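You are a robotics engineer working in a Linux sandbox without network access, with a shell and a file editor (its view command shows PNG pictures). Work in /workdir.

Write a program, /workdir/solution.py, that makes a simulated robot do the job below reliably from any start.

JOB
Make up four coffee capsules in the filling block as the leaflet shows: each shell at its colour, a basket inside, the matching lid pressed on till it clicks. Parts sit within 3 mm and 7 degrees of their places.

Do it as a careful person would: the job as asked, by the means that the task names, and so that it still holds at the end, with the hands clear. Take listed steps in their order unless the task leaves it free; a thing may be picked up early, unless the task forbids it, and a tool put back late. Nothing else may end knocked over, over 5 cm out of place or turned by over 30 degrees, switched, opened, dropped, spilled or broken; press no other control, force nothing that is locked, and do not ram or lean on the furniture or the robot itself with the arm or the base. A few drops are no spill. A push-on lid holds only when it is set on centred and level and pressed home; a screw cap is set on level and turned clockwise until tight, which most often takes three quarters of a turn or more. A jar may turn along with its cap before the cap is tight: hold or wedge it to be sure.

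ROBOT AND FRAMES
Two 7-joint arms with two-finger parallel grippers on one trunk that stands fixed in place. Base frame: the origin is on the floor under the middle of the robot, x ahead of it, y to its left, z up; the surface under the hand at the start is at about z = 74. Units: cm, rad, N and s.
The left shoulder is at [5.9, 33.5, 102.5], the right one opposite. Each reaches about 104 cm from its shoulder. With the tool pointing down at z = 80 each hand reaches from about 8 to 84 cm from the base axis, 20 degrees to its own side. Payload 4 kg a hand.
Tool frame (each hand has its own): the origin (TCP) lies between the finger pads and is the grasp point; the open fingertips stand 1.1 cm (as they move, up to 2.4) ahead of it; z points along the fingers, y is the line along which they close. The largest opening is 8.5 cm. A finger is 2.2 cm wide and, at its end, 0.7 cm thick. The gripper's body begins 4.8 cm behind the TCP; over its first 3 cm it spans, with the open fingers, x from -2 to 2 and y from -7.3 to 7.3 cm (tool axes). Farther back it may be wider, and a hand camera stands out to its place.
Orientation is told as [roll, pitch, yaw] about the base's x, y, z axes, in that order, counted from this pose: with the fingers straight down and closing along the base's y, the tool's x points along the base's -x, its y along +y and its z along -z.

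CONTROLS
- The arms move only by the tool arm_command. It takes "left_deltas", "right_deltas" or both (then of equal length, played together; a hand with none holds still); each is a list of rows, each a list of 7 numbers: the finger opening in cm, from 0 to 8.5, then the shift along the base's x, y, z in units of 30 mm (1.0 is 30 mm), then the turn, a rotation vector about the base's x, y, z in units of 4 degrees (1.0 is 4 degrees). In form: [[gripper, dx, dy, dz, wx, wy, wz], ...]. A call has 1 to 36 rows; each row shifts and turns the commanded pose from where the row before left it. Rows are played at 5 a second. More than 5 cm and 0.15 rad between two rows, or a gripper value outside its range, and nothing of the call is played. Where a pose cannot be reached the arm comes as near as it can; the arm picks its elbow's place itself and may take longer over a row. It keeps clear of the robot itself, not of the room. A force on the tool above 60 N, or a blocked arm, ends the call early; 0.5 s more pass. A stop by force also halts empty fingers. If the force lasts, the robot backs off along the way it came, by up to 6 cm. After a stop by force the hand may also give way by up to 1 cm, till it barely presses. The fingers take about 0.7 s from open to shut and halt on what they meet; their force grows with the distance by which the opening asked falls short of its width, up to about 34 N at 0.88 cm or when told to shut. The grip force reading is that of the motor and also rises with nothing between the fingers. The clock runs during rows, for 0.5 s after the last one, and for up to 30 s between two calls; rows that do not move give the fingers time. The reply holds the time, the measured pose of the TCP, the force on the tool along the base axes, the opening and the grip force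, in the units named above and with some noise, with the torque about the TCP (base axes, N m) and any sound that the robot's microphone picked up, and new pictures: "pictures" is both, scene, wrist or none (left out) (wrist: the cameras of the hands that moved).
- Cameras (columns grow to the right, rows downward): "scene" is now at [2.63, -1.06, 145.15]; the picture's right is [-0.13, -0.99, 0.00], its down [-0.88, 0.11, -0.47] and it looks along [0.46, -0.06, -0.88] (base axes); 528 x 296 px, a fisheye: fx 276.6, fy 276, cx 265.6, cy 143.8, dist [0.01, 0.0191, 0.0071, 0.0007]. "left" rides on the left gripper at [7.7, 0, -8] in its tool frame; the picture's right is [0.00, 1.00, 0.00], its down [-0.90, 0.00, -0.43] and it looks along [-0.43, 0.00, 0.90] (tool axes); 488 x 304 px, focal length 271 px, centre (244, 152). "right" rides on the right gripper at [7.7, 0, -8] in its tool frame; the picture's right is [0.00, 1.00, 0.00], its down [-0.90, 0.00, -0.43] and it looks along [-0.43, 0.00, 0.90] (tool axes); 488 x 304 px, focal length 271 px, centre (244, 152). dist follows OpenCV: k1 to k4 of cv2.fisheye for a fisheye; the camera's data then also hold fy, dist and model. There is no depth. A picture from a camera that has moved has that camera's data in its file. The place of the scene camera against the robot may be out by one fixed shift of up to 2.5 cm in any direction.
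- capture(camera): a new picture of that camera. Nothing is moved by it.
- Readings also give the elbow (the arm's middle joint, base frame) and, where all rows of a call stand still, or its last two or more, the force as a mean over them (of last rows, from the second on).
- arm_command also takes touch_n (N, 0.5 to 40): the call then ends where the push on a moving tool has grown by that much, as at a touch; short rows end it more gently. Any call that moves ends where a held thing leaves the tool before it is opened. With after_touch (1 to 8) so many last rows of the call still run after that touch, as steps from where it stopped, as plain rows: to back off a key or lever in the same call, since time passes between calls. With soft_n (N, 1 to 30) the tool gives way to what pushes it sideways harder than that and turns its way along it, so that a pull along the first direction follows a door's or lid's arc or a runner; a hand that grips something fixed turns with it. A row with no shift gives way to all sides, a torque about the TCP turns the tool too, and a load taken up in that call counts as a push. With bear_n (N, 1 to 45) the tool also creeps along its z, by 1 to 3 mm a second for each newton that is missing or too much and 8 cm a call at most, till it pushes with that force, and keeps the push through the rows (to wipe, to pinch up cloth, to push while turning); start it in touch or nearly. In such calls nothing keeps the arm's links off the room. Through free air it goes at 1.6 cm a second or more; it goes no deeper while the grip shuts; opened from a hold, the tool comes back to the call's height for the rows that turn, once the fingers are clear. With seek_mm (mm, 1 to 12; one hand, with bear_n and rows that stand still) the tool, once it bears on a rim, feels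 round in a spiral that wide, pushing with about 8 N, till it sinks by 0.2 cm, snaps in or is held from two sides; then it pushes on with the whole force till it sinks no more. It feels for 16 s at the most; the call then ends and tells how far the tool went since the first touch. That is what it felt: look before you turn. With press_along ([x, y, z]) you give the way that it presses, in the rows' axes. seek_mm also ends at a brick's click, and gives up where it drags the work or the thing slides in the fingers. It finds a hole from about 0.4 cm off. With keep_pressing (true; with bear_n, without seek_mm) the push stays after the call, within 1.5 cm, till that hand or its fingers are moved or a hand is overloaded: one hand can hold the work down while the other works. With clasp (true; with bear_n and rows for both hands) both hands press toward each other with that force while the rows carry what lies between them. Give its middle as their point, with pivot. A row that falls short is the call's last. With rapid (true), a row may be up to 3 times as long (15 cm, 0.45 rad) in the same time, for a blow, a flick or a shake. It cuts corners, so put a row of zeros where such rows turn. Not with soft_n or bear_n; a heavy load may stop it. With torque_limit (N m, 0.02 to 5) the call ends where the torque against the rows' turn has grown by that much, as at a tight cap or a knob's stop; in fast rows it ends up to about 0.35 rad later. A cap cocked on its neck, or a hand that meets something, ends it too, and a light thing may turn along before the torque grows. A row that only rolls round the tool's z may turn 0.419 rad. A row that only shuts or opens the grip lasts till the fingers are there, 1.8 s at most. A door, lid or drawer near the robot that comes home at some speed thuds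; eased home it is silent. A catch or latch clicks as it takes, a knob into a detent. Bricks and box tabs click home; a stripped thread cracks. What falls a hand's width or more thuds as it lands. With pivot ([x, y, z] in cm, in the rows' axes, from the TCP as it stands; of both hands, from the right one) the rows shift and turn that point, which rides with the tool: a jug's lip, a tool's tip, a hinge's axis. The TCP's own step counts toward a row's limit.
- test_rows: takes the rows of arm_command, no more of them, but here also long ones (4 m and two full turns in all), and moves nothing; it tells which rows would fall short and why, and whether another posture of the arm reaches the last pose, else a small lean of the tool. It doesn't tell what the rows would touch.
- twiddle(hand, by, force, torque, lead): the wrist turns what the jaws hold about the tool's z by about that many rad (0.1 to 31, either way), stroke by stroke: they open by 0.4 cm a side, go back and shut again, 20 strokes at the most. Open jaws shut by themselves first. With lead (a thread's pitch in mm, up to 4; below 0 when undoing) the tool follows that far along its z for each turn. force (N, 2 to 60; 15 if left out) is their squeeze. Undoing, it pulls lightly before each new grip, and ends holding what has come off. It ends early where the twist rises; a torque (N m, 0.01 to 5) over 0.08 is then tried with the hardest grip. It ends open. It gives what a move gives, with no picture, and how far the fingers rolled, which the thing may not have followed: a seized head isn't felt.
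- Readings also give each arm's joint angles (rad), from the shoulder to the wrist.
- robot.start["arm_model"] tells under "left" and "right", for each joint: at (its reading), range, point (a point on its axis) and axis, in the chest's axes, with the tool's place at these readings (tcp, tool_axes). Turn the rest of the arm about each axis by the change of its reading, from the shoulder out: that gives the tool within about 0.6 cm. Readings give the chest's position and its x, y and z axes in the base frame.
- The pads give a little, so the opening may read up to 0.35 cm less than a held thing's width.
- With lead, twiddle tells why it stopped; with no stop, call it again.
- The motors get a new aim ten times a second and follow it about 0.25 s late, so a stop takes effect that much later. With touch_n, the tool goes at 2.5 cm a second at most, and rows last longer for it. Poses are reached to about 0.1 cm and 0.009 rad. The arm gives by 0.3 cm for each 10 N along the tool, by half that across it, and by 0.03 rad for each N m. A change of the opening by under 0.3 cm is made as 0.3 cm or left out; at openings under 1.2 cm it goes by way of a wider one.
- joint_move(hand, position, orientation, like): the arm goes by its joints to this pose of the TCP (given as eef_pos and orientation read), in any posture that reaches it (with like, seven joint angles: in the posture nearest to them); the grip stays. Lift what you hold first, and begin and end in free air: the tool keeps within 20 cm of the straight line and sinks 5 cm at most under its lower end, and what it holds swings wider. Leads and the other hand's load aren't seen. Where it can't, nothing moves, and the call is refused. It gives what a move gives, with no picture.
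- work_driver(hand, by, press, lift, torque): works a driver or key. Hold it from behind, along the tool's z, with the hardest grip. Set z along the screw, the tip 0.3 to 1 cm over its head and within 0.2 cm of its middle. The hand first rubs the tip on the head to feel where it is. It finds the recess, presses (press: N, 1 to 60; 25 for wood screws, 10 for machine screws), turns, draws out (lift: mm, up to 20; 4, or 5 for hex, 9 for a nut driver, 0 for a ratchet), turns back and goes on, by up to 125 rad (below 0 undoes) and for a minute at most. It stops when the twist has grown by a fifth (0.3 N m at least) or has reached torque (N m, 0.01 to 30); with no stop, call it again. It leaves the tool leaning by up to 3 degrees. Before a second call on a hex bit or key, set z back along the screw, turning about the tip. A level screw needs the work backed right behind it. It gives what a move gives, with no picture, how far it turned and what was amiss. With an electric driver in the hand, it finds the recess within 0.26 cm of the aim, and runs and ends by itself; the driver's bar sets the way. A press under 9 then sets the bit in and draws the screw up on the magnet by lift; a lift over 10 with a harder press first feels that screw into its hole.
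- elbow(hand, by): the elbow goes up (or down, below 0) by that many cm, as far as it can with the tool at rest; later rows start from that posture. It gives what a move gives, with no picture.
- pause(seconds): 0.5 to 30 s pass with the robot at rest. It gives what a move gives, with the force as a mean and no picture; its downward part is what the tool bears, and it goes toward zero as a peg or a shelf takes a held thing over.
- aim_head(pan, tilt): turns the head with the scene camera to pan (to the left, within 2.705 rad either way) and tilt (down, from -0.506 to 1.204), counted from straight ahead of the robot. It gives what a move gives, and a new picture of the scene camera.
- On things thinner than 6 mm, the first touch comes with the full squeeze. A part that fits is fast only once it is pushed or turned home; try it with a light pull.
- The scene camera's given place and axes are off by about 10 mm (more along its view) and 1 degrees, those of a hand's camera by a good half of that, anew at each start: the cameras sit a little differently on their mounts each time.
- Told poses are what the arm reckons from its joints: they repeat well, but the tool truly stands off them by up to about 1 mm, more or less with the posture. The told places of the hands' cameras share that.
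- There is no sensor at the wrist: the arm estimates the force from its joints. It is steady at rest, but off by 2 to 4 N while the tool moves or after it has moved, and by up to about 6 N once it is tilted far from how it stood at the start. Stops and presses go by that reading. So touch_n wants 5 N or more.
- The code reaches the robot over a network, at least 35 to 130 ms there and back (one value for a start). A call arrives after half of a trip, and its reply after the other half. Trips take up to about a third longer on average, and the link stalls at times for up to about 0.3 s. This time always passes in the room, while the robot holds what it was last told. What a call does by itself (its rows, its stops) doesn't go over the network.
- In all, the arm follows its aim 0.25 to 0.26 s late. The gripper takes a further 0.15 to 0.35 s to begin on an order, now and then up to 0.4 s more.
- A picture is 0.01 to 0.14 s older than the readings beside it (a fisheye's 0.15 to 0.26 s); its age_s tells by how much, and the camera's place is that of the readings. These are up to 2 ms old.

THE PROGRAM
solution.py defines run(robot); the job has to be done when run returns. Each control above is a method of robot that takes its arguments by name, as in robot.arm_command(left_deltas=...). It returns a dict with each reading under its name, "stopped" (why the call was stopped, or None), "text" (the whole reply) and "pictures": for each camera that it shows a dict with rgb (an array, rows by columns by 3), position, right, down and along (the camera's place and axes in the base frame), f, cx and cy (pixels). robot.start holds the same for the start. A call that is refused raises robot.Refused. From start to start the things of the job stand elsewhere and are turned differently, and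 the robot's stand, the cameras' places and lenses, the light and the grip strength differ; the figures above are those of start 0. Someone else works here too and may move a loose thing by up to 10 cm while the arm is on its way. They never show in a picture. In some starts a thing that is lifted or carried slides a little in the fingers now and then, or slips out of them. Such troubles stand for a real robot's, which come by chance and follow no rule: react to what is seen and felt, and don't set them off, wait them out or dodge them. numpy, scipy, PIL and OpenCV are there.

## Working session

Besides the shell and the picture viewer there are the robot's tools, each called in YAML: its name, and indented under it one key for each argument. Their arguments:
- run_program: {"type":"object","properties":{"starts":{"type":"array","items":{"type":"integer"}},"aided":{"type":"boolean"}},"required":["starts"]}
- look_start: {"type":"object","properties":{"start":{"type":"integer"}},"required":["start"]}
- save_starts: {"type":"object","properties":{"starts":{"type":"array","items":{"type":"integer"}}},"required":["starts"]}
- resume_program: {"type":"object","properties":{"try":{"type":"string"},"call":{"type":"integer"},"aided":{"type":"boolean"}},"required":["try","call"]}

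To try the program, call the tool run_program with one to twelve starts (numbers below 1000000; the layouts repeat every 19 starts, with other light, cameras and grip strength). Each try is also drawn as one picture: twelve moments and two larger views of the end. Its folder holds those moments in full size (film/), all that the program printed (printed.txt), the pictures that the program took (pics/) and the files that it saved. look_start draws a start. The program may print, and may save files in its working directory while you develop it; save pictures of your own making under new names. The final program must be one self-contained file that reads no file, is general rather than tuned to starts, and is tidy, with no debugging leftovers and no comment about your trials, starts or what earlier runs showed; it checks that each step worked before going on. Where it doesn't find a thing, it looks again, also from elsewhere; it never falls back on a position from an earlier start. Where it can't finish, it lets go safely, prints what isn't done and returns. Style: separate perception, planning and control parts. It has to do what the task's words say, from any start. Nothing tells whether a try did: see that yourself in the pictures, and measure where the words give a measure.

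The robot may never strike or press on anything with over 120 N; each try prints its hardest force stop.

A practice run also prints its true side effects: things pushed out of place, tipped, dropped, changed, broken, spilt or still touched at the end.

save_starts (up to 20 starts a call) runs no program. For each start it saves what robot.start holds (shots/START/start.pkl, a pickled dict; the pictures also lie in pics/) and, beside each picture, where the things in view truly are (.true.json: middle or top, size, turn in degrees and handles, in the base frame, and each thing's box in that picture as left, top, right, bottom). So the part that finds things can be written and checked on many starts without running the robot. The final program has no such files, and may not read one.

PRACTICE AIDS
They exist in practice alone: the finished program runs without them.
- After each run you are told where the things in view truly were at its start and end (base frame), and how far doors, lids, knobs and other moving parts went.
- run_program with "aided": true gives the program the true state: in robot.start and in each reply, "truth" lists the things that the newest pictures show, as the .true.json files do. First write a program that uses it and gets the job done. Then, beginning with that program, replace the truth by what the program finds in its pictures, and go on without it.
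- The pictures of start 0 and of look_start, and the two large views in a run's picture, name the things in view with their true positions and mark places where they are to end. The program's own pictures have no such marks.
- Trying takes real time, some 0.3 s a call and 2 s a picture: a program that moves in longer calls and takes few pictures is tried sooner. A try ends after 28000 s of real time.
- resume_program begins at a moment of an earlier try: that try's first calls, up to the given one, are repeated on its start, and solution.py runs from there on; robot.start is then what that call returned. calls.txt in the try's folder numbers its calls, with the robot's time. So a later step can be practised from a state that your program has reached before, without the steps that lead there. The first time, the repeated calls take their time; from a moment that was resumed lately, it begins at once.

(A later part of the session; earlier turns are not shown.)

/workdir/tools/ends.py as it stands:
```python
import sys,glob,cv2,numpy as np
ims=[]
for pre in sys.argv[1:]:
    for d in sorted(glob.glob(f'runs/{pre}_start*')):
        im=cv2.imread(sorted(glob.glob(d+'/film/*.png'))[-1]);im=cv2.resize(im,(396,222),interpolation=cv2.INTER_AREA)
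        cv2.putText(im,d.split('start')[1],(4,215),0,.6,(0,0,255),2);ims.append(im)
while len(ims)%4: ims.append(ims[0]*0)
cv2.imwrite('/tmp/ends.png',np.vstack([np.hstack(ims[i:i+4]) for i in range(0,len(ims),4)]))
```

View /tmp/ends.png

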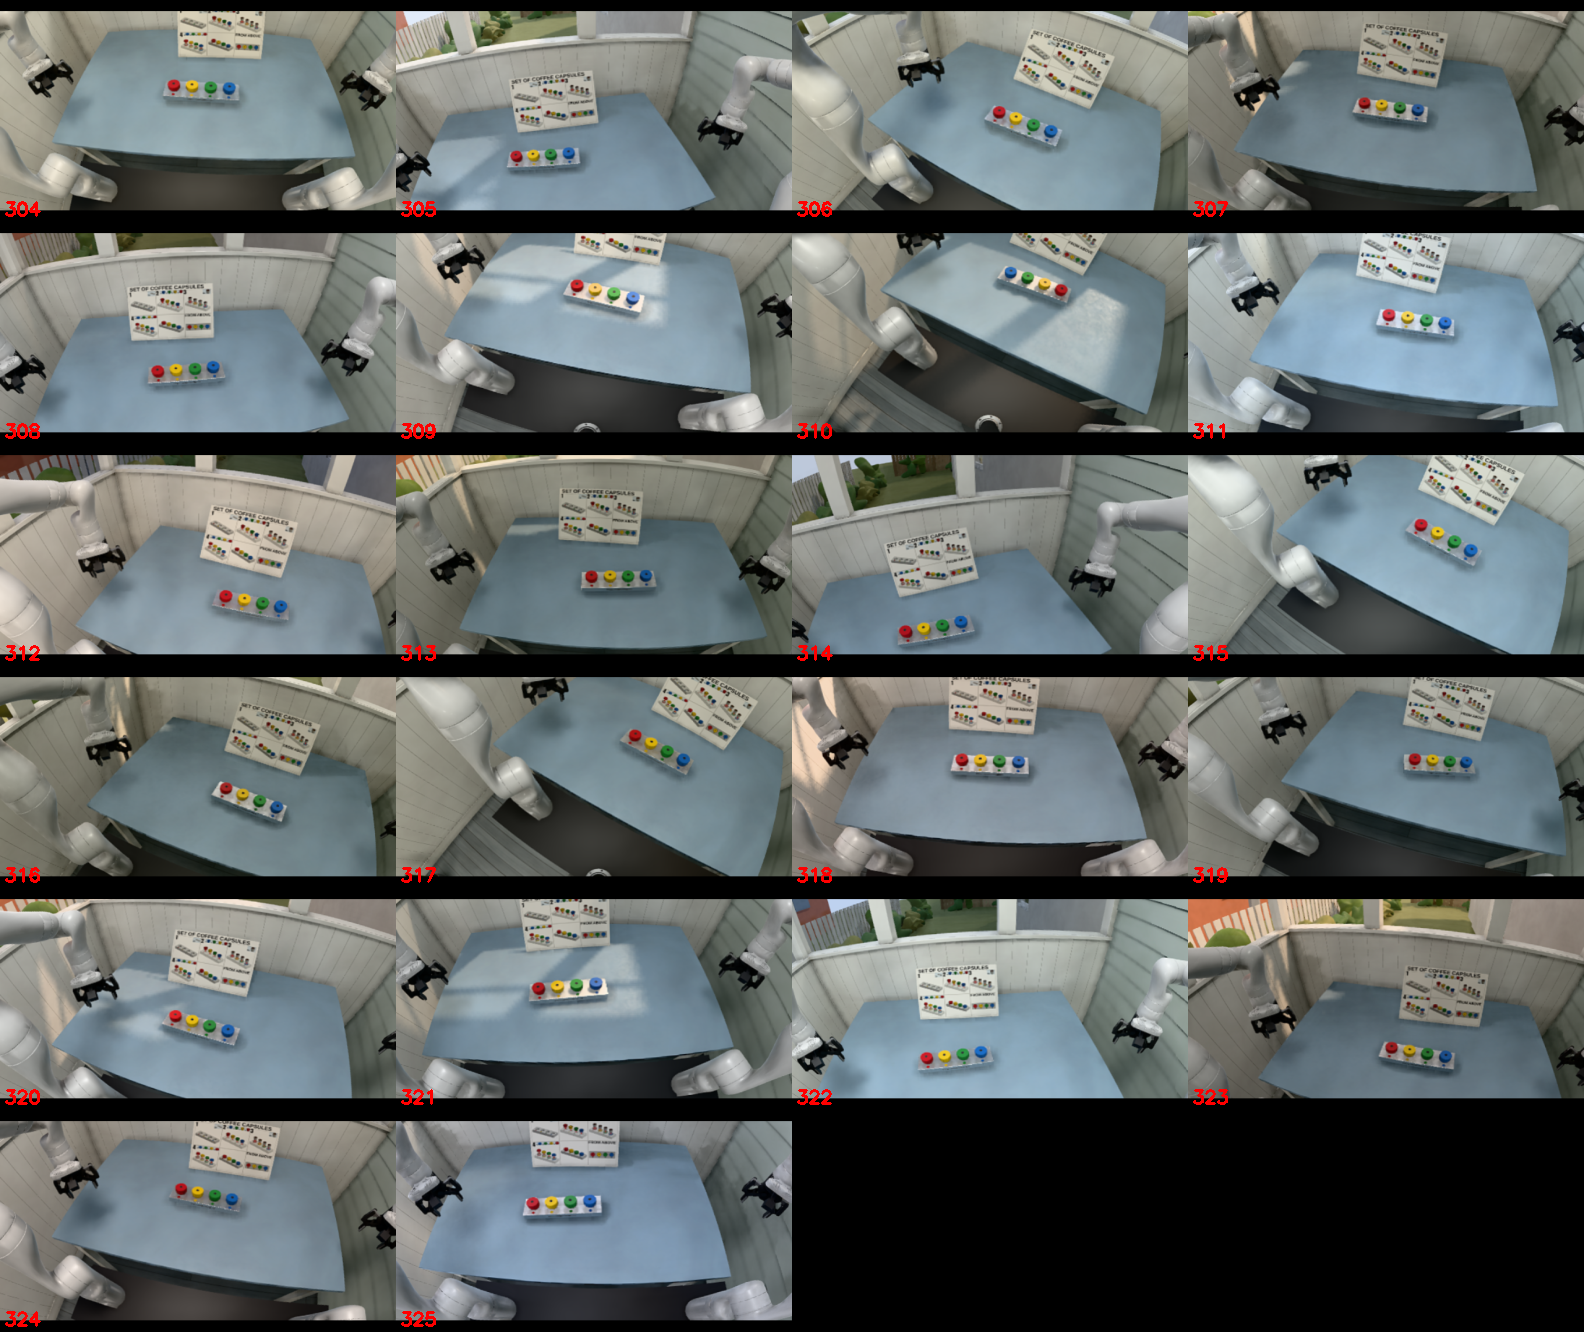

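run_program:
  starts: [40117,88231,123457,250013,333331,410077,505051,612349,700001,777773,845121,999983]

```text
start 40117: the program ran to its end; ended at 559 s after 364 calls; force stops 0; side effects: none; picture: runs/038_start40117/film.png
truly, at the start (base frame, cm): filling block middle [52.9, -0.6, 75.7], turned -89.0 degrees; red capsule shell middle [65.4, 14.6, 75.8], turned 44.0 degrees; filled coffee basket middle [68.4, 6.1, 76.2], turned -94.0 degrees; yellow capsule shell middle [37.2, 10.5, 75.8], turned 168.0 degrees; filled coffee basket middle [68.4, -2.3, 76.2], turned -44.0 degrees; green capsule shell middle [46.6, 20.7, 75.8], turned -110.0 degrees; filled coffee basket middle [61.9, 3.7, 76.2], turned -172.0 degrees; blue capsule shell middle [59.5, 31.5, 75.8], turned 169.0 degrees; filled coffee basket middle [65.5, -13.4, 76.2], turned -24.0 degrees; red capsule lid middle [39.1, -35.3, 75.0], turned -97.0 degrees; yellow capsule lid middle [58.2, -39.2, 75.0], turned 57.0 degrees; green capsule lid middle [40.9, -23.0, 75.0], turned 23.0 degrees; blue capsule lid middle [53.6, -25.6, 75.0], turned 176.0 degrees
truly, at the end (base frame, cm): filling block middle [52.9, -0.6, 75.7], turned -89.0 degrees; red capsule shell middle [53.0, 10.7, 77.4], turned 66.0 degrees; filled coffee basket middle [53.2, 3.2, 78.0], turned -104.0 degrees; yellow capsule shell middle [53.2, 3.2, 77.4], turned -141.0 degrees; filled coffee basket middle [53.5, -12.0, 78.0], turned -45.0 degrees; green capsule shell middle [53.3, -4.3, 77.4], turned -85.0 degrees; filled coffee basket middle [53.1, 10.7, 78.0], turned -169.0 degrees; blue capsule shell middle [53.5, -11.9, 77.4], turned 179.0 degrees; filled coffee basket middle [53.3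, -4.2, 78.0], turned -10.0 degrees; red capsule lid middle [53.0, 10.7, 79.8], turned -55.0 degrees; yellow capsule lid middle [53.2, 3.2, 79.6], turned 101.0 degrees; green capsule lid middle [53.3, -4.3, 79.6], turned 38.0 degrees; blue capsule lid middle [53.5, -11.9, 79.6], turned -168.0 degrees
shell of the yellow capsule: it has moved
all four capsules are made up

start 88231: the program ran to its end; ended at 588 s after 377 calls; force stops 0; side effects: none; picture: runs/038_start88231/film.png
truly, at the start (base frame, cm): filling block middle [52.2, 5.0, 75.7], turned -90.0 degrees; red capsule shell middle [59.7, 31.3, 75.8], turned 1.0 degrees; filled coffee basket middle [62.6, 15.4, 76.2], turned 57.0 degrees; yellow capsule shell middle [41.8, 19.6, 75.8], turned -58.0 degrees; filled coffee basket middle [62.2, 6.8, 76.2], turned -101.0 degrees; green capsule shell middle [52.6, 46.7, 75.8], turned 64.0 degrees; filled coffee basket middle [61.3, -3.1, 76.2], turned -86.0 degrees; blue capsule shell middle [36.3, 34.7, 75.8], turned 25.0 degrees; filled coffee basket middle [70.2, 8.3, 76.2], turned 109.0 degrees; red capsule lid middle [46.6, -23.1, 75.0], turned 178.0 degrees; yellow capsule lid middle [48.6, -31.2, 75.0], turned 72.0 degrees; green capsule lid middle [36.8, -2.8, 75.0], turned -7.0 degrees; blue capsule lid middle [62.8, -22.1, 75.0], turned 157.0 degrees; leaflet middle [86.2, 5.8, 87.3], turned -94.0 degrees
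truly, at the end (base frame, cm): filling block middle [52.2, 5.0, 75.7], turned -90.0 degrees; yellow capsule shell middle [52.5, 8.8, 77.4], turned -48.0 degrees; filled coffee basket middle [52.5, 8.8, 78.0], turned -103.0 degrees; green capsule shell middle [52.5, 1.3, 77.4], turned 52.0 degrees; filled coffee basket middle [52.6, 1.3, 78.0], turned -82.0 degrees; blue capsule shell middle [52.6, -6.2, 77.4], turned 27.0 degrees; filled coffee basket middle [52.6, -6.2, 78.0], turned 89.0 degrees; red capsule lid middle [52.5, 16.2, 79.6], turned -144.0 degrees; yellow capsule lid middle [52.5, 8.8, 79.6], turned 100.0 degrees; green capsule lid middle [52.5, 1.3, 79.6], turned -15.0 degrees; blue capsule lid middle [52.6, -6.2, 79.8], turned 176.0 degrees
shell of the yellow capsule: it has moved
basket of the green capsule: the basket is not between the fingers
all four capsules are made up

start 123457: the program ran to its end; ended at 578 s after 350 calls; force stops 0; side effects: none; picture: runs/038_start123457/film.png
truly, at the start (base frame, cm): filling block middle [52.2, 5.0, 75.7], turned -90.0 degrees; red capsule shell middle [59.7, 31.3, 75.8], turned 1.0 degrees; filled coffee basket middle [62.6, 15.4, 76.2], turned 57.0 degrees; yellow capsule shell middle [41.8, 19.6, 75.8], turned -58.0 degrees; filled coffee basket middle [62.2, 6.8, 76.2], turned -101.0 degrees; green capsule shell middle [52.6, 46.7, 75.8], turned 64.0 degrees; filled coffee basket middle [61.3, -3.1, 76.2], turned -86.0 degrees; blue capsule shell middle [36.3, 34.7, 75.8], turned 25.0 degrees; filled coffee basket middle [70.2, 8.3, 76.2], turned 109.0 degrees; red capsule lid middle [46.6, -23.1, 75.0], turned 178.0 degrees; yellow capsule lid middle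 [48.6, -31.2, 75.0], turned 72.0 degrees; green capsule lid middle [36.8, -2.8, 75.0], turned -7.0 degrees; blue capsule lid middle [62.8, -22.1, 75.0], turned 157.0 degrees
truly, at the end (base frame, cm): filling block middle [52.2, 5.0, 75.7], turned -90.0 degrees; yellow capsule shell middle [52.4, 8.7, 77.4], turned -31.0 degrees; filled coffee basket middle [52.5, 8.7, 78.0], turned -103.0 degrees; green capsule shell middle [52.5, 1.3, 77.4], turned 52.0 degrees; filled coffee basket middle [52.5, 1.3, 78.0], turned -78.0 degrees; blue capsule shell middle [52.5, -6.2, 77.4], turned 28.0 degrees; filled coffee basket middle [52.5, -6.2, 78.0], turned 89.0 degrees; red capsule lid middle [52.5, 16.3, 79.6], turned -145.0 degrees; yellow capsule lid middle [52.4, 8.7, 79.6], turned 106.0 degrees; green capsule lid middle [52.5, 1.3, 79.8], turned -15.0 degrees; blue capsule lid middle [52.5, -6.2, 79.6], turned 176.0 degrees
all four capsules are made up

start 250013: the program ran to its end; ended at 584 s after 368 calls; force stops 0; side effects: none; picture: runs/038_start250013/film.png
truly, at the start (base frame, cm): filling block middle [49.5, 7.9, 75.7], turned -93.0 degrees; red capsule shell middle [45.7, 30.0, 75.8], turned 36.0 degrees; filled coffee basket middle [69.1, 25.4, 76.2], turned 11.0 degrees; yellow capsule shell middle [29.8, 15.1, 75.8], turned -158.0 degrees; filled coffee basket middle [66.7, 18.2, 76.2], turned -27.0 degrees; green capsule shell middle [62.0, 32.5, 75.8], turned -161.0 degrees; filled coffee basket middle [60.3, 17.8, 76.2], turned 81.0 degrees; blue capsule shell middle [56.5, 48.8, 75.8], turned -47.0 degrees; filled coffee basket middle [65.7, 6.1, 76.2], turned 37.0 degrees; red capsule lid middle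 [31.3, -21.8, 75.0], turned 154.0 degrees; yellow capsule lid middle [62.9, -25.8, 75.0], turned 123.0 degrees; green capsule lid middle [26.0, -2.0, 75.0], turned -96.0 degrees; blue capsule lid middle [63.1, -14.3, 75.0], turned -104.0 degrees; leaflet middle [84.6, 10.9, 87.3], turned -94.0 degrees
truly, at the end (base frame, cm): filling block middle [49.5, 7.9, 75.7], turned -93.0 degrees; red capsule shell middle [50.5, 19.0, 77.4], turned 41.0 degrees; filled coffee basket middle [49.1, -3.2, 78.0], turned -22.0 degrees; yellow capsule shell middle [50.0, 11.6, 77.4], turned -119.0 degrees; green capsule shell middle [49.6, 4.0, 77.4], turned -161.0 degrees; blue capsule shell middle [49.1, -3.3, 77.4], turned -65.0 degrees; red capsule lid middle [50.5, 19.0, 79.6], turned 179.0 degrees; yellow capsule lid middle [50.0, 11.6, 79.8], turned 167.0 degrees; green capsule lid middle [49.6, 4.0, 79.6], turned -70.0 degrees; blue capsule lid middle [49.1, -3.3, 79.6], turned -94.0 degrees
basket of the red capsule: the basket is not between the fingers
basket of the red capsule: it has moved
all four capsules are made up

start 333331: the program ran to its end; ended at 561 s after 367 calls; force stops 0; side effects: none; picture: runs/038_start333331/film.png
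truly, at the start (base frame, cm): filling block middle [52.2, 5.0, 75.7], turned -90.0 degrees; red capsule shell middle [59.7, 31.2, 75.8], turned 1.0 degrees; filled coffee basket middle [62.6, 15.4, 76.2], turned 57.0 degrees; yellow capsule shell middle [41.9, 19.6, 75.8], turned -58.0 degrees; filled coffee basket middle [62.2, 6.8, 76.2], turned -101.0 degrees; green capsule shell middle [52.6, 46.7, 75.8], turned 64.0 degrees; filled coffee basket middle [61.3, -3.1, 76.2], turned -86.0 degrees; blue capsule shell middle [36.3, 34.7, 75.8], turned 25.0 degrees; filled coffee basket middle [70.2, 8.3, 76.2], turned 109.0 degrees; red capsule lid middle [46.6, -23.2, 75.0], turned 178.0 degrees; yellow capsule lid middle [48.6, -31.3, 75.0], turned 72.0 degrees; green capsule lid middle [36.8, -2.9, 75.0], turned -7.0 degrees; blue capsule lid middle [62.7, -22.1, 75.0], turned 157.0 degrees; leaflet middle [86.2, 5.8, 87.3], turned -94.0 degrees
truly, at the end (base frame, cm): filling block middle [52.2, 5.0, 75.7], turned -90.0 degrees; yellow capsule shell middle [52.5, 8.7, 77.4], turned -34.0 degrees; filled coffee basket middle [52.4, 1.1, 78.0], turned -122.0 degrees; green capsule shell middle [52.4, 1.2, 77.4], turned 53.0 degrees; filled coffee basket middle [52.5, 8.6, 78.0], turned -80.0 degrees; blue capsule shell middle [52.5, -6.2, 77.4], turned 28.0 degrees; filled coffee basket middle [52.4, -6.1, 78.0], turned 89.0 degrees; red capsule lid middle [52.5, 16.2, 79.6], turned -144.0 degrees; yellow capsule lid middle [52.5, 8.7, 79.6], turned 106.0 degrees; green capsule lid middle [52.4, 1.2, 79.6], turned -21.0 degrees; blue capsule lid middle [52.5, -6.2, 79.6], turned 176.0 degrees
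basket of the yellow capsule: it has moved
all four capsules are made up

start 410077: the program ran to its end; ended at 568 s after 353 calls; force stops 0; side effects: none; picture: runs/038_start410077/film.png
truly, at the start (base frame, cm): filling block middle [53.6, 1.9, 75.7], turned -91.0 degrees; red capsule shell middle [67.4, 27.6, 75.8], turned -67.0 degrees; filled coffee basket middle [70.4, 11.2, 76.2], turned -30.0 degrees; yellow capsule shell middle [56.2, 26.1, 75.8], turned -11.0 degrees; filled coffee basket middle [63.5, 1.9, 76.2], turned 45.0 degrees; green capsule shell middle [56.1, 37.7, 75.8], turned -93.0 degrees; filled coffee basket middle [72.8, -2.4, 76.2], turned -63.0 degrees; blue capsule shell middle [37.5, 24.2, 75.8], turned 18.0 degrees; filled coffee basket middle [70.2, -14.5, 76.2], turned -112.0 degrees; red capsule lid middle [53.6, -27.8, 75.0], turned 85.0 degrees; yellow capsule lid middle [64.7, -33.1, 75.0], turned 121.0 degrees; green capsule lid middle [37.8, -19.7, 75.0], turned -91.0 degrees; blue capsule lid middle [67.3, -22.3, 75.0], turned -48.0 degrees
truly, at the end (base frame, cm): filling block middle [53.6, 1.9, 75.7], turned -91.0 degrees; red capsule shell middle [54.1, 13.1, 77.4], turned -61.0 degrees; filled coffee basket middle [54.0, 5.6, 78.0], turned -41.0 degrees; yellow capsule shell middle [54.0, 5.6, 77.4], turned 1.0 degrees; filled coffee basket middle [54.0, 13.1, 78.0], turned 51.0 degrees; green capsule shell middle [53.9, -1.8, 77.4], turned -89.0 degrees; filled coffee basket middle [53.9, -1.9, 78.0], turned -60.0 degrees; blue capsule shell middle [53.6, -9.3, 77.4], turned 40.0 degrees; filled coffee basket middle [53.6, -9.3, 78.0], turned -101.0 degrees; red capsule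 lid middle [54.1, 13.1, 79.6], turned 127.0 degrees; yellow capsule lid middle [54.0, 5.6, 79.8], turned 153.0 degrees; green capsule lid middle [53.9, -1.8, 79.6], turned -81.0 degrees; blue capsule lid middle [53.7, -9.3, 79.8], turned -32.0 degrees
all four capsules are made up

start 505051: the program ran to its end; ended at 567 s after 356 calls; force stops 0; side effects: none; picture: runs/038_start505051/film.png
truly, at the start (base frame, cm): filling block middle [53.4, 0.3, 75.7], turned -95.0 degrees; red capsule shell middle [57.5, 23.3, 75.8], turned -120.0 degrees; filled coffee basket middle [66.5, 12.2, 76.2], turned 103.0 degrees; yellow capsule shell middle [45.6, 27.1, 75.8], turned 93.0 degrees; filled coffee basket middle [74.6, 15.7, 76.2], turned 162.0 degrees; green capsule shell middle [65.7, 30.0, 75.8], turned 110.0 degrees; filled coffee basket middle [68.0, 6.0, 76.2], turned -86.0 degrees; blue capsule shell middle [45.8, 39.0, 75.8], turned 9.0 degrees; filled coffee basket middle [74.6, -5.5, 76.2], turned 17.0 degrees; red capsule lid middle [43.2, -27.6, 75.0], turned 19.0 degrees; yellow capsule lid middle [62.6, -34.7, 75.0], turned -132.0 degrees; green capsule lid middle [38.6, -17.4, 75.0], turned 97.0 degrees; blue capsule lid middle [72.2, -21.7, 75.0], turned 92.0 degrees
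truly, at the end (base frame, cm): filling block middle [53.4, 0.3, 75.7], turned -95.0 degrees; yellow capsule shell middle [54.0, 4.1, 77.4], turned 100.0 degrees; filled coffee basket middle [52.6, -10.8, 78.0], turned 133.0 degrees; green capsule shell middle [53.3, -3.4, 77.4], turned 108.0 degrees; filled coffee basket middle [54.0, 4.1, 78.0], turned -94.0 degrees; blue capsule shell middle [52.7, -10.8, 77.4], turned -2.0 degrees; filled coffee basket middle [53.3, -3.4, 78.0], turned 27.0 degrees; red capsule lid middle [54.6, 11.5, 79.6], turned 59.0 degrees; yellow capsule lid middle [54.0, 4.1, 79.6], turned -98.0 degrees; green capsule lid middle [53.3, -3.4, 79.6], turned 103.0 degrees; blue capsule lid middle [52.7, -10.8, 79.6], turned 107.0 degrees
all four capsules are made up

start 612349: the program ran to its end; ended at 586 s after 365 calls; force stops 0; side effects: none; picture: runs/038_start612349/film.png
truly, at the start (base frame, cm): filling block middle [49.5, 6.5, 75.7], turned -86.0 degrees; red capsule shell middle [52.8, 28.8, 75.8], turned -106.0 degrees; filled coffee basket middle [69.5, 20.5, 76.2], turned -77.0 degrees; yellow capsule shell middle [40.2, 27.7, 75.8], turned 2.0 degrees; filled coffee basket middle [62.9, 6.9, 76.2], turned -17.0 degrees; green capsule shell middle [60.5, 38.7, 75.8], turned -32.0 degrees; filled coffee basket middle [67.0, -3.0, 76.2], turned -110.0 degrees; blue capsule shell middle [42.8, 45.1, 75.8], turned 1.0 degrees; filled coffee basket middle [64.8, -10.8, 76.2], turned 19.0 degrees; red capsule lid middle [38.2, -28.4, 75.0], turned 27.0 degrees; yellow capsule lid middle [56.7, -30.4, 75.0], turned 173.0 degrees; green capsule lid middle [35.3, -6.5, 75.0], turned -104.0 degrees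; blue capsule lid middle [40.4, -15.6, 75.0], turned -95.0 degrees
truly, at the end (base frame, cm): filling block middle [49.5, 6.5, 75.7], turned -86.0 degrees; red capsule shell middle [48.9, 17.7, 77.4], turned -93.0 degrees; filled coffee basket middle [50.7, -4.8, 78.0], turned -106.0 degrees; yellow capsule shell middle [49.5, 10.2, 77.4], turned 19.0 degrees; green capsule shell middle [50.0, 2.7, 77.4], turned -26.0 degrees; blue capsule shell middle [50.7, -4.8, 77.4], turned -4.0 degrees; red capsule lid middle [48.9, 17.7, 79.6], turned 74.0 degrees; yellow capsule lid middle [49.5, 10.2, 79.6], turned -151.0 degrees; green capsule lid middle [50.0, 2.7, 79.6], turned -94.0 degrees; blue capsule lid middle [50.7, -4.8, 79.6], turned -90.0 degrees
lid of the green capsule: the lid is not between the fingers
all four capsules are made up

start 700001: the program ran to its end; ended at 626 s after 384 calls; force stops 0; side effects: none; picture: runs/038_start700001/film.png
truly, at the start (base frame, cm): filling block middle [56.8, 8.6, 75.7], turned -92.0 degrees; red capsule shell middle [59.5, 32.6, 75.8], turned 69.0 degrees; filled coffee basket middle [70.5, 26.2, 76.2], turned 39.0 degrees; yellow capsule shell middle [41.8, 19.6, 75.8], turned 152.0 degrees; filled coffee basket middle [67.8, 15.7, 76.2], turned 148.0 degrees; green capsule shell middle [71.1, 36.5, 75.8], turned -76.0 degrees; filled coffee basket middle [67.1, 8.6, 76.2], turned -68.0 degrees; blue capsule shell middle [59.7, 41.9, 75.8], turned -126.0 degrees; filled coffee basket middle [68.2, -2.1, 76.2], turned -111.0 degrees; red capsule lid middle [58.7, -22.1, 75.0], turned -90.0 degrees; yellow capsule lid middle [54.2, -32.4, 75.0], turned -114.0 degrees;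 green capsule lid middle [48.8, -14.6, 75.0], turned 54.0 degrees; blue capsule lid middle [69.1, -12.8, 75.0], turned -98.0 degrees
truly, at the end (base frame, cm): filling block middle [56.8, 8.6, 75.7], turned -92.0 degrees; filled coffee basket middle [56.8, -2.7, 78.0], turned 9.0 degrees; green capsule shell middle [56.9, 4.8, 77.4], turned -70.0 degrees; blue capsule shell middle [56.8, -2.6, 77.4], turned -132.0 degrees; filled coffee basket middle [56.8, 4.8, 78.0], turned -91.0 degrees; red capsule lid middle [57.4, 19.9, 79.6], turned -66.0 degrees; yellow capsule lid middle [57.2, 12.4, 79.6], turned -68.0 degrees; green capsule lid middle [56.9, 4.8, 79.6], turned 66.0 degrees; blue capsule lid middle [56.8, -2.6, 79.6], turned -85.0 degrees
lid of the red capsule: the lid is not between the fingers
lid of the red capsule: the lid is not between the fingers
all four capsules are made up

start 777773: the program ran to its end; ended at 556 s after 340 calls; force stops 0; side effects: none; picture: runs/038_start777773/film.png
truly, at the start (base frame, cm): filling block middle [52.9, -0.6, 75.7], turned -89.0 degrees; red capsule shell middle [65.4, 14.6, 75.8], turned 44.0 degrees; filled coffee basket middle [68.4, 6.1, 76.2], turned -94.0 degrees; yellow capsule shell middle [37.2, 10.5, 75.8], turned 168.0 degrees; filled coffee basket middle [68.4, -2.3, 76.2], turned -44.0 degrees; green capsule shell middle [46.6, 20.7, 75.8], turned -110.0 degrees; filled coffee basket middle [61.9, 3.7, 76.2], turned -172.0 degrees; blue capsule shell middle [59.5, 31.5, 75.8], turned 169.0 degrees; filled coffee basket middle [65.5, -13.4, 76.2], turned -24.0 degrees; red capsule lid middle [39.1, -35.3, 75.0], turned -97.0 degrees; yellow capsule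 lid middle [58.2, -39.2, 75.0], turned 57.0 degrees; green capsule lid middle [40.9, -23.0, 75.0], turned 23.0 degrees; blue capsule lid middle [53.6, -25.6, 75.0], turned 176.0 degrees
truly, at the end (base frame, cm): filling block middle [52.9, -0.6, 75.7], turned -89.0 degrees; red capsule shell middle [53.0, 10.6, 77.4], turned 71.0 degrees; filled coffee basket middle [53.2, 3.1, 78.0], turned -104.0 degrees; yellow capsule shell middle [53.2, 3.2, 77.4], turned -149.0 degrees; filled coffee basket middle [53.6, -11.7, 78.0], turned -45.0 degrees; green capsule shell middle [53.4, -4.3, 77.4], turned -85.0 degrees; filled coffee basket middle [53.0, 10.6, 78.0], turned -169.0 degrees; blue capsule shell middle [53.5, -11.7, 77.4], turned -180.0 degrees; filled coffee basket middle [53.4, -4.3, 78.0], turned -11.0 degrees; red capsule lid middle [53.0, 10.6, 79.6], turned -56.0 degrees; yellow capsule lid middle [53.2, 3.2, 79.8], turned 101.0 degrees; green capsule lid middle [53.4, -4.3, 79.8], turned 38.0 degrees; blue capsule lid middle [53.5, -11.8, 79.8], turned 162.0 degrees
all four capsules are made up

start 845121: the program ran to its end; ended at 540 s after 348 calls; force stops 0; side effects: none; picture: runs/038_start845121/film.png
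truly, at the start (base frame, cm): filling block middle [59.3, 9.9, 75.7], turned -94.0 degrees; red capsule shell middle [64.7, 36.4, 75.8], turned -80.0 degrees; filled coffee basket middle [74.9, 28.3, 76.2], turned -46.0 degrees; yellow capsule shell middle [46.1, 19.9, 75.8], turned 163.0 degrees; filled coffee basket middle [70.0, 13.9, 76.2], turned 32.0 degrees; filled coffee basket middle [76.0, 6.4, 76.2], turned -79.0 degrees; blue capsule shell middle [43.7, 33.2, 75.8], turned 80.0 degrees; filled coffee basket middle [69.4, 4.0, 76.2], turned -143.0 degrees; red capsule lid middle [48.2, -16.6, 75.0], turned 15.0 degrees; yellow capsule lid middle [47.8, -26.0, 75.0], turned 126.0 degrees; green capsule lid middle [40.4, -7.7, 75.0], turned 21.0 degrees; blue capsule lid middle [57.8, -12.2, 75.0], turned -171.0 degrees
truly, at the end (base frame, cm): filling block middle [59.3, 9.9, 75.7], turned -94.0 degrees; red capsule shell middle [60.3, 21.2, 77.4], turned -84.0 degrees; yellow capsule shell middle [59.9, 13.7, 77.4], turned -176.0 degrees; green capsule shell middle [59.2, 6.2, 77.4], turned -166.0 degrees; filled coffee basket middle [59.2, 6.2, 78.0], turned -84.0 degrees; filled coffee basket middle [59.9, 13.8, 78.0], turned -138.0 degrees; red capsule lid middle [60.3, 21.2, 79.6], turned 57.0 degrees; yellow capsule lid middle [59.9, 13.7, 79.6], turned 163.0 degrees; green capsule lid middle [59.2, 6.2, 79.6], turned 15.0 degrees; blue capsule lid middle [58.8, -1.3, 79.6], turned -163.0 degrees
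all four capsules are made up

start 999983: the program ran to its end; ended at 576 s after 357 calls; force stops 0; side effects: none; picture: runs/038_start999983/film.png
truly, at the start (base frame, cm): filling block middle [52.5, 9.5, 75.7], turned -92.0 degrees; red capsule shell middle [57.0, 32.6, 75.8], turned -106.0 degrees; filled coffee basket middle [66.0, 28.0, 76.2], turned -108.0 degrees; yellow capsule shell middle [31.2, 26.6, 75.8], turned 23.0 degrees; filled coffee basket middle [62.6, 19.1, 76.2], turned -175.0 degrees; green capsule shell middle [40.4, 27.5, 75.8], turned -34.0 degrees; filled coffee basket middle [65.2, 8.5, 76.2], turned 100.0 degrees; blue capsule shell middle [49.4, 52.8, 75.8], turned 67.0 degrees; filled coffee basket middle [63.1, -10.9, 76.2], turned -114.0 degrees; red capsule lid middle [42.1, -20.9, 75.0], turned -107.0 degrees; yellow capsule lid middle [51.8, -28.3, 75.0], turned 48.0 degrees; green capsule lid middle [35.9, -1.2, 75.0], turned -161.0 degrees; blue capsule lid middle [51.0, -12.1, 75.0], turned 160.0 degrees; leaflet middle [86.4, 2.0, 87.3], turned -96.0 degrees
truly, at the end (base frame, cm): filling block middle [52.5, 9.5, 75.7], turned -92.0 degrees; red capsule shell middle [53.1, 20.7, 77.4], turned -104.0 degrees; filled coffee basket middle [52.6, -1.7, 78.0], turned -139.0 degrees; yellow capsule shell middle [52.8, 13.3, 77.4], turned 46.0 degrees; green capsule shell middle [52.7, 5.7, 77.4], turned -21.0 degrees; blue capsule shell middle [52.5, -1.7, 77.4], turned 47.0 degrees; red capsule lid middle [53.1, 20.7, 79.6], turned -71.0 degrees; yellow capsule lid middle [52.8, 13.3, 79.6], turned 96.0 degrees; green capsule lid middle [52.7, 5.7, 79.6], turned -143.0 degrees; blue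 capsule lid middle [52.5, -1.7, 79.6], turned -174.0 degrees
all four capsules are made up
```

```bash
cd /workdir; python3 tools/ends.py 038; md5sum solution.py runs/03[678]_start*/solution.py | cut -d' ' -f1 | sort | uniq -c; echo "runs with slips:"; grep -l "not between" runs/03[678]_start*/printed.txt | wc -l; echo "slip messages:"; cat runs/03[678]_start*/printed.txt | grep -c "not between"; echo "runs with moved part:"; grep -l "has moved\|no longer" runs/03[678]_start*/printed.txt | wc -l; cat runs/03[678]_start*/printed.txt | sed 's/.*capsule: //' | sort | uniq -c
```

```text
     35 149bd86aecab6a67aaab43df59057829
runs with slips:
9
slip messages:
11
runs with moved part:
15
     34 all four capsules are made up
     15 it has moved
      5 the basket is not between the fingers
      5 the lid is not between the fingers
      1 the shell is not between the fingers
```

View /tmp/ends.png

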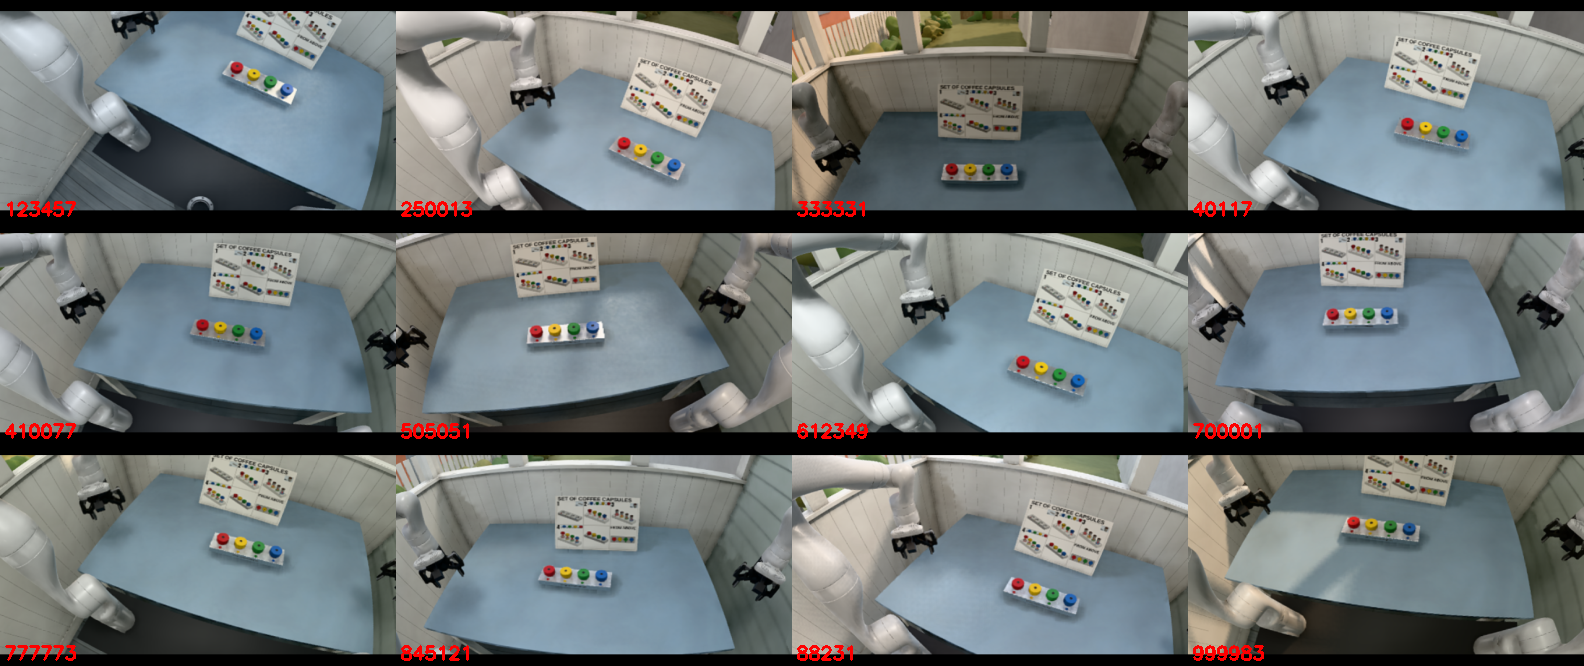

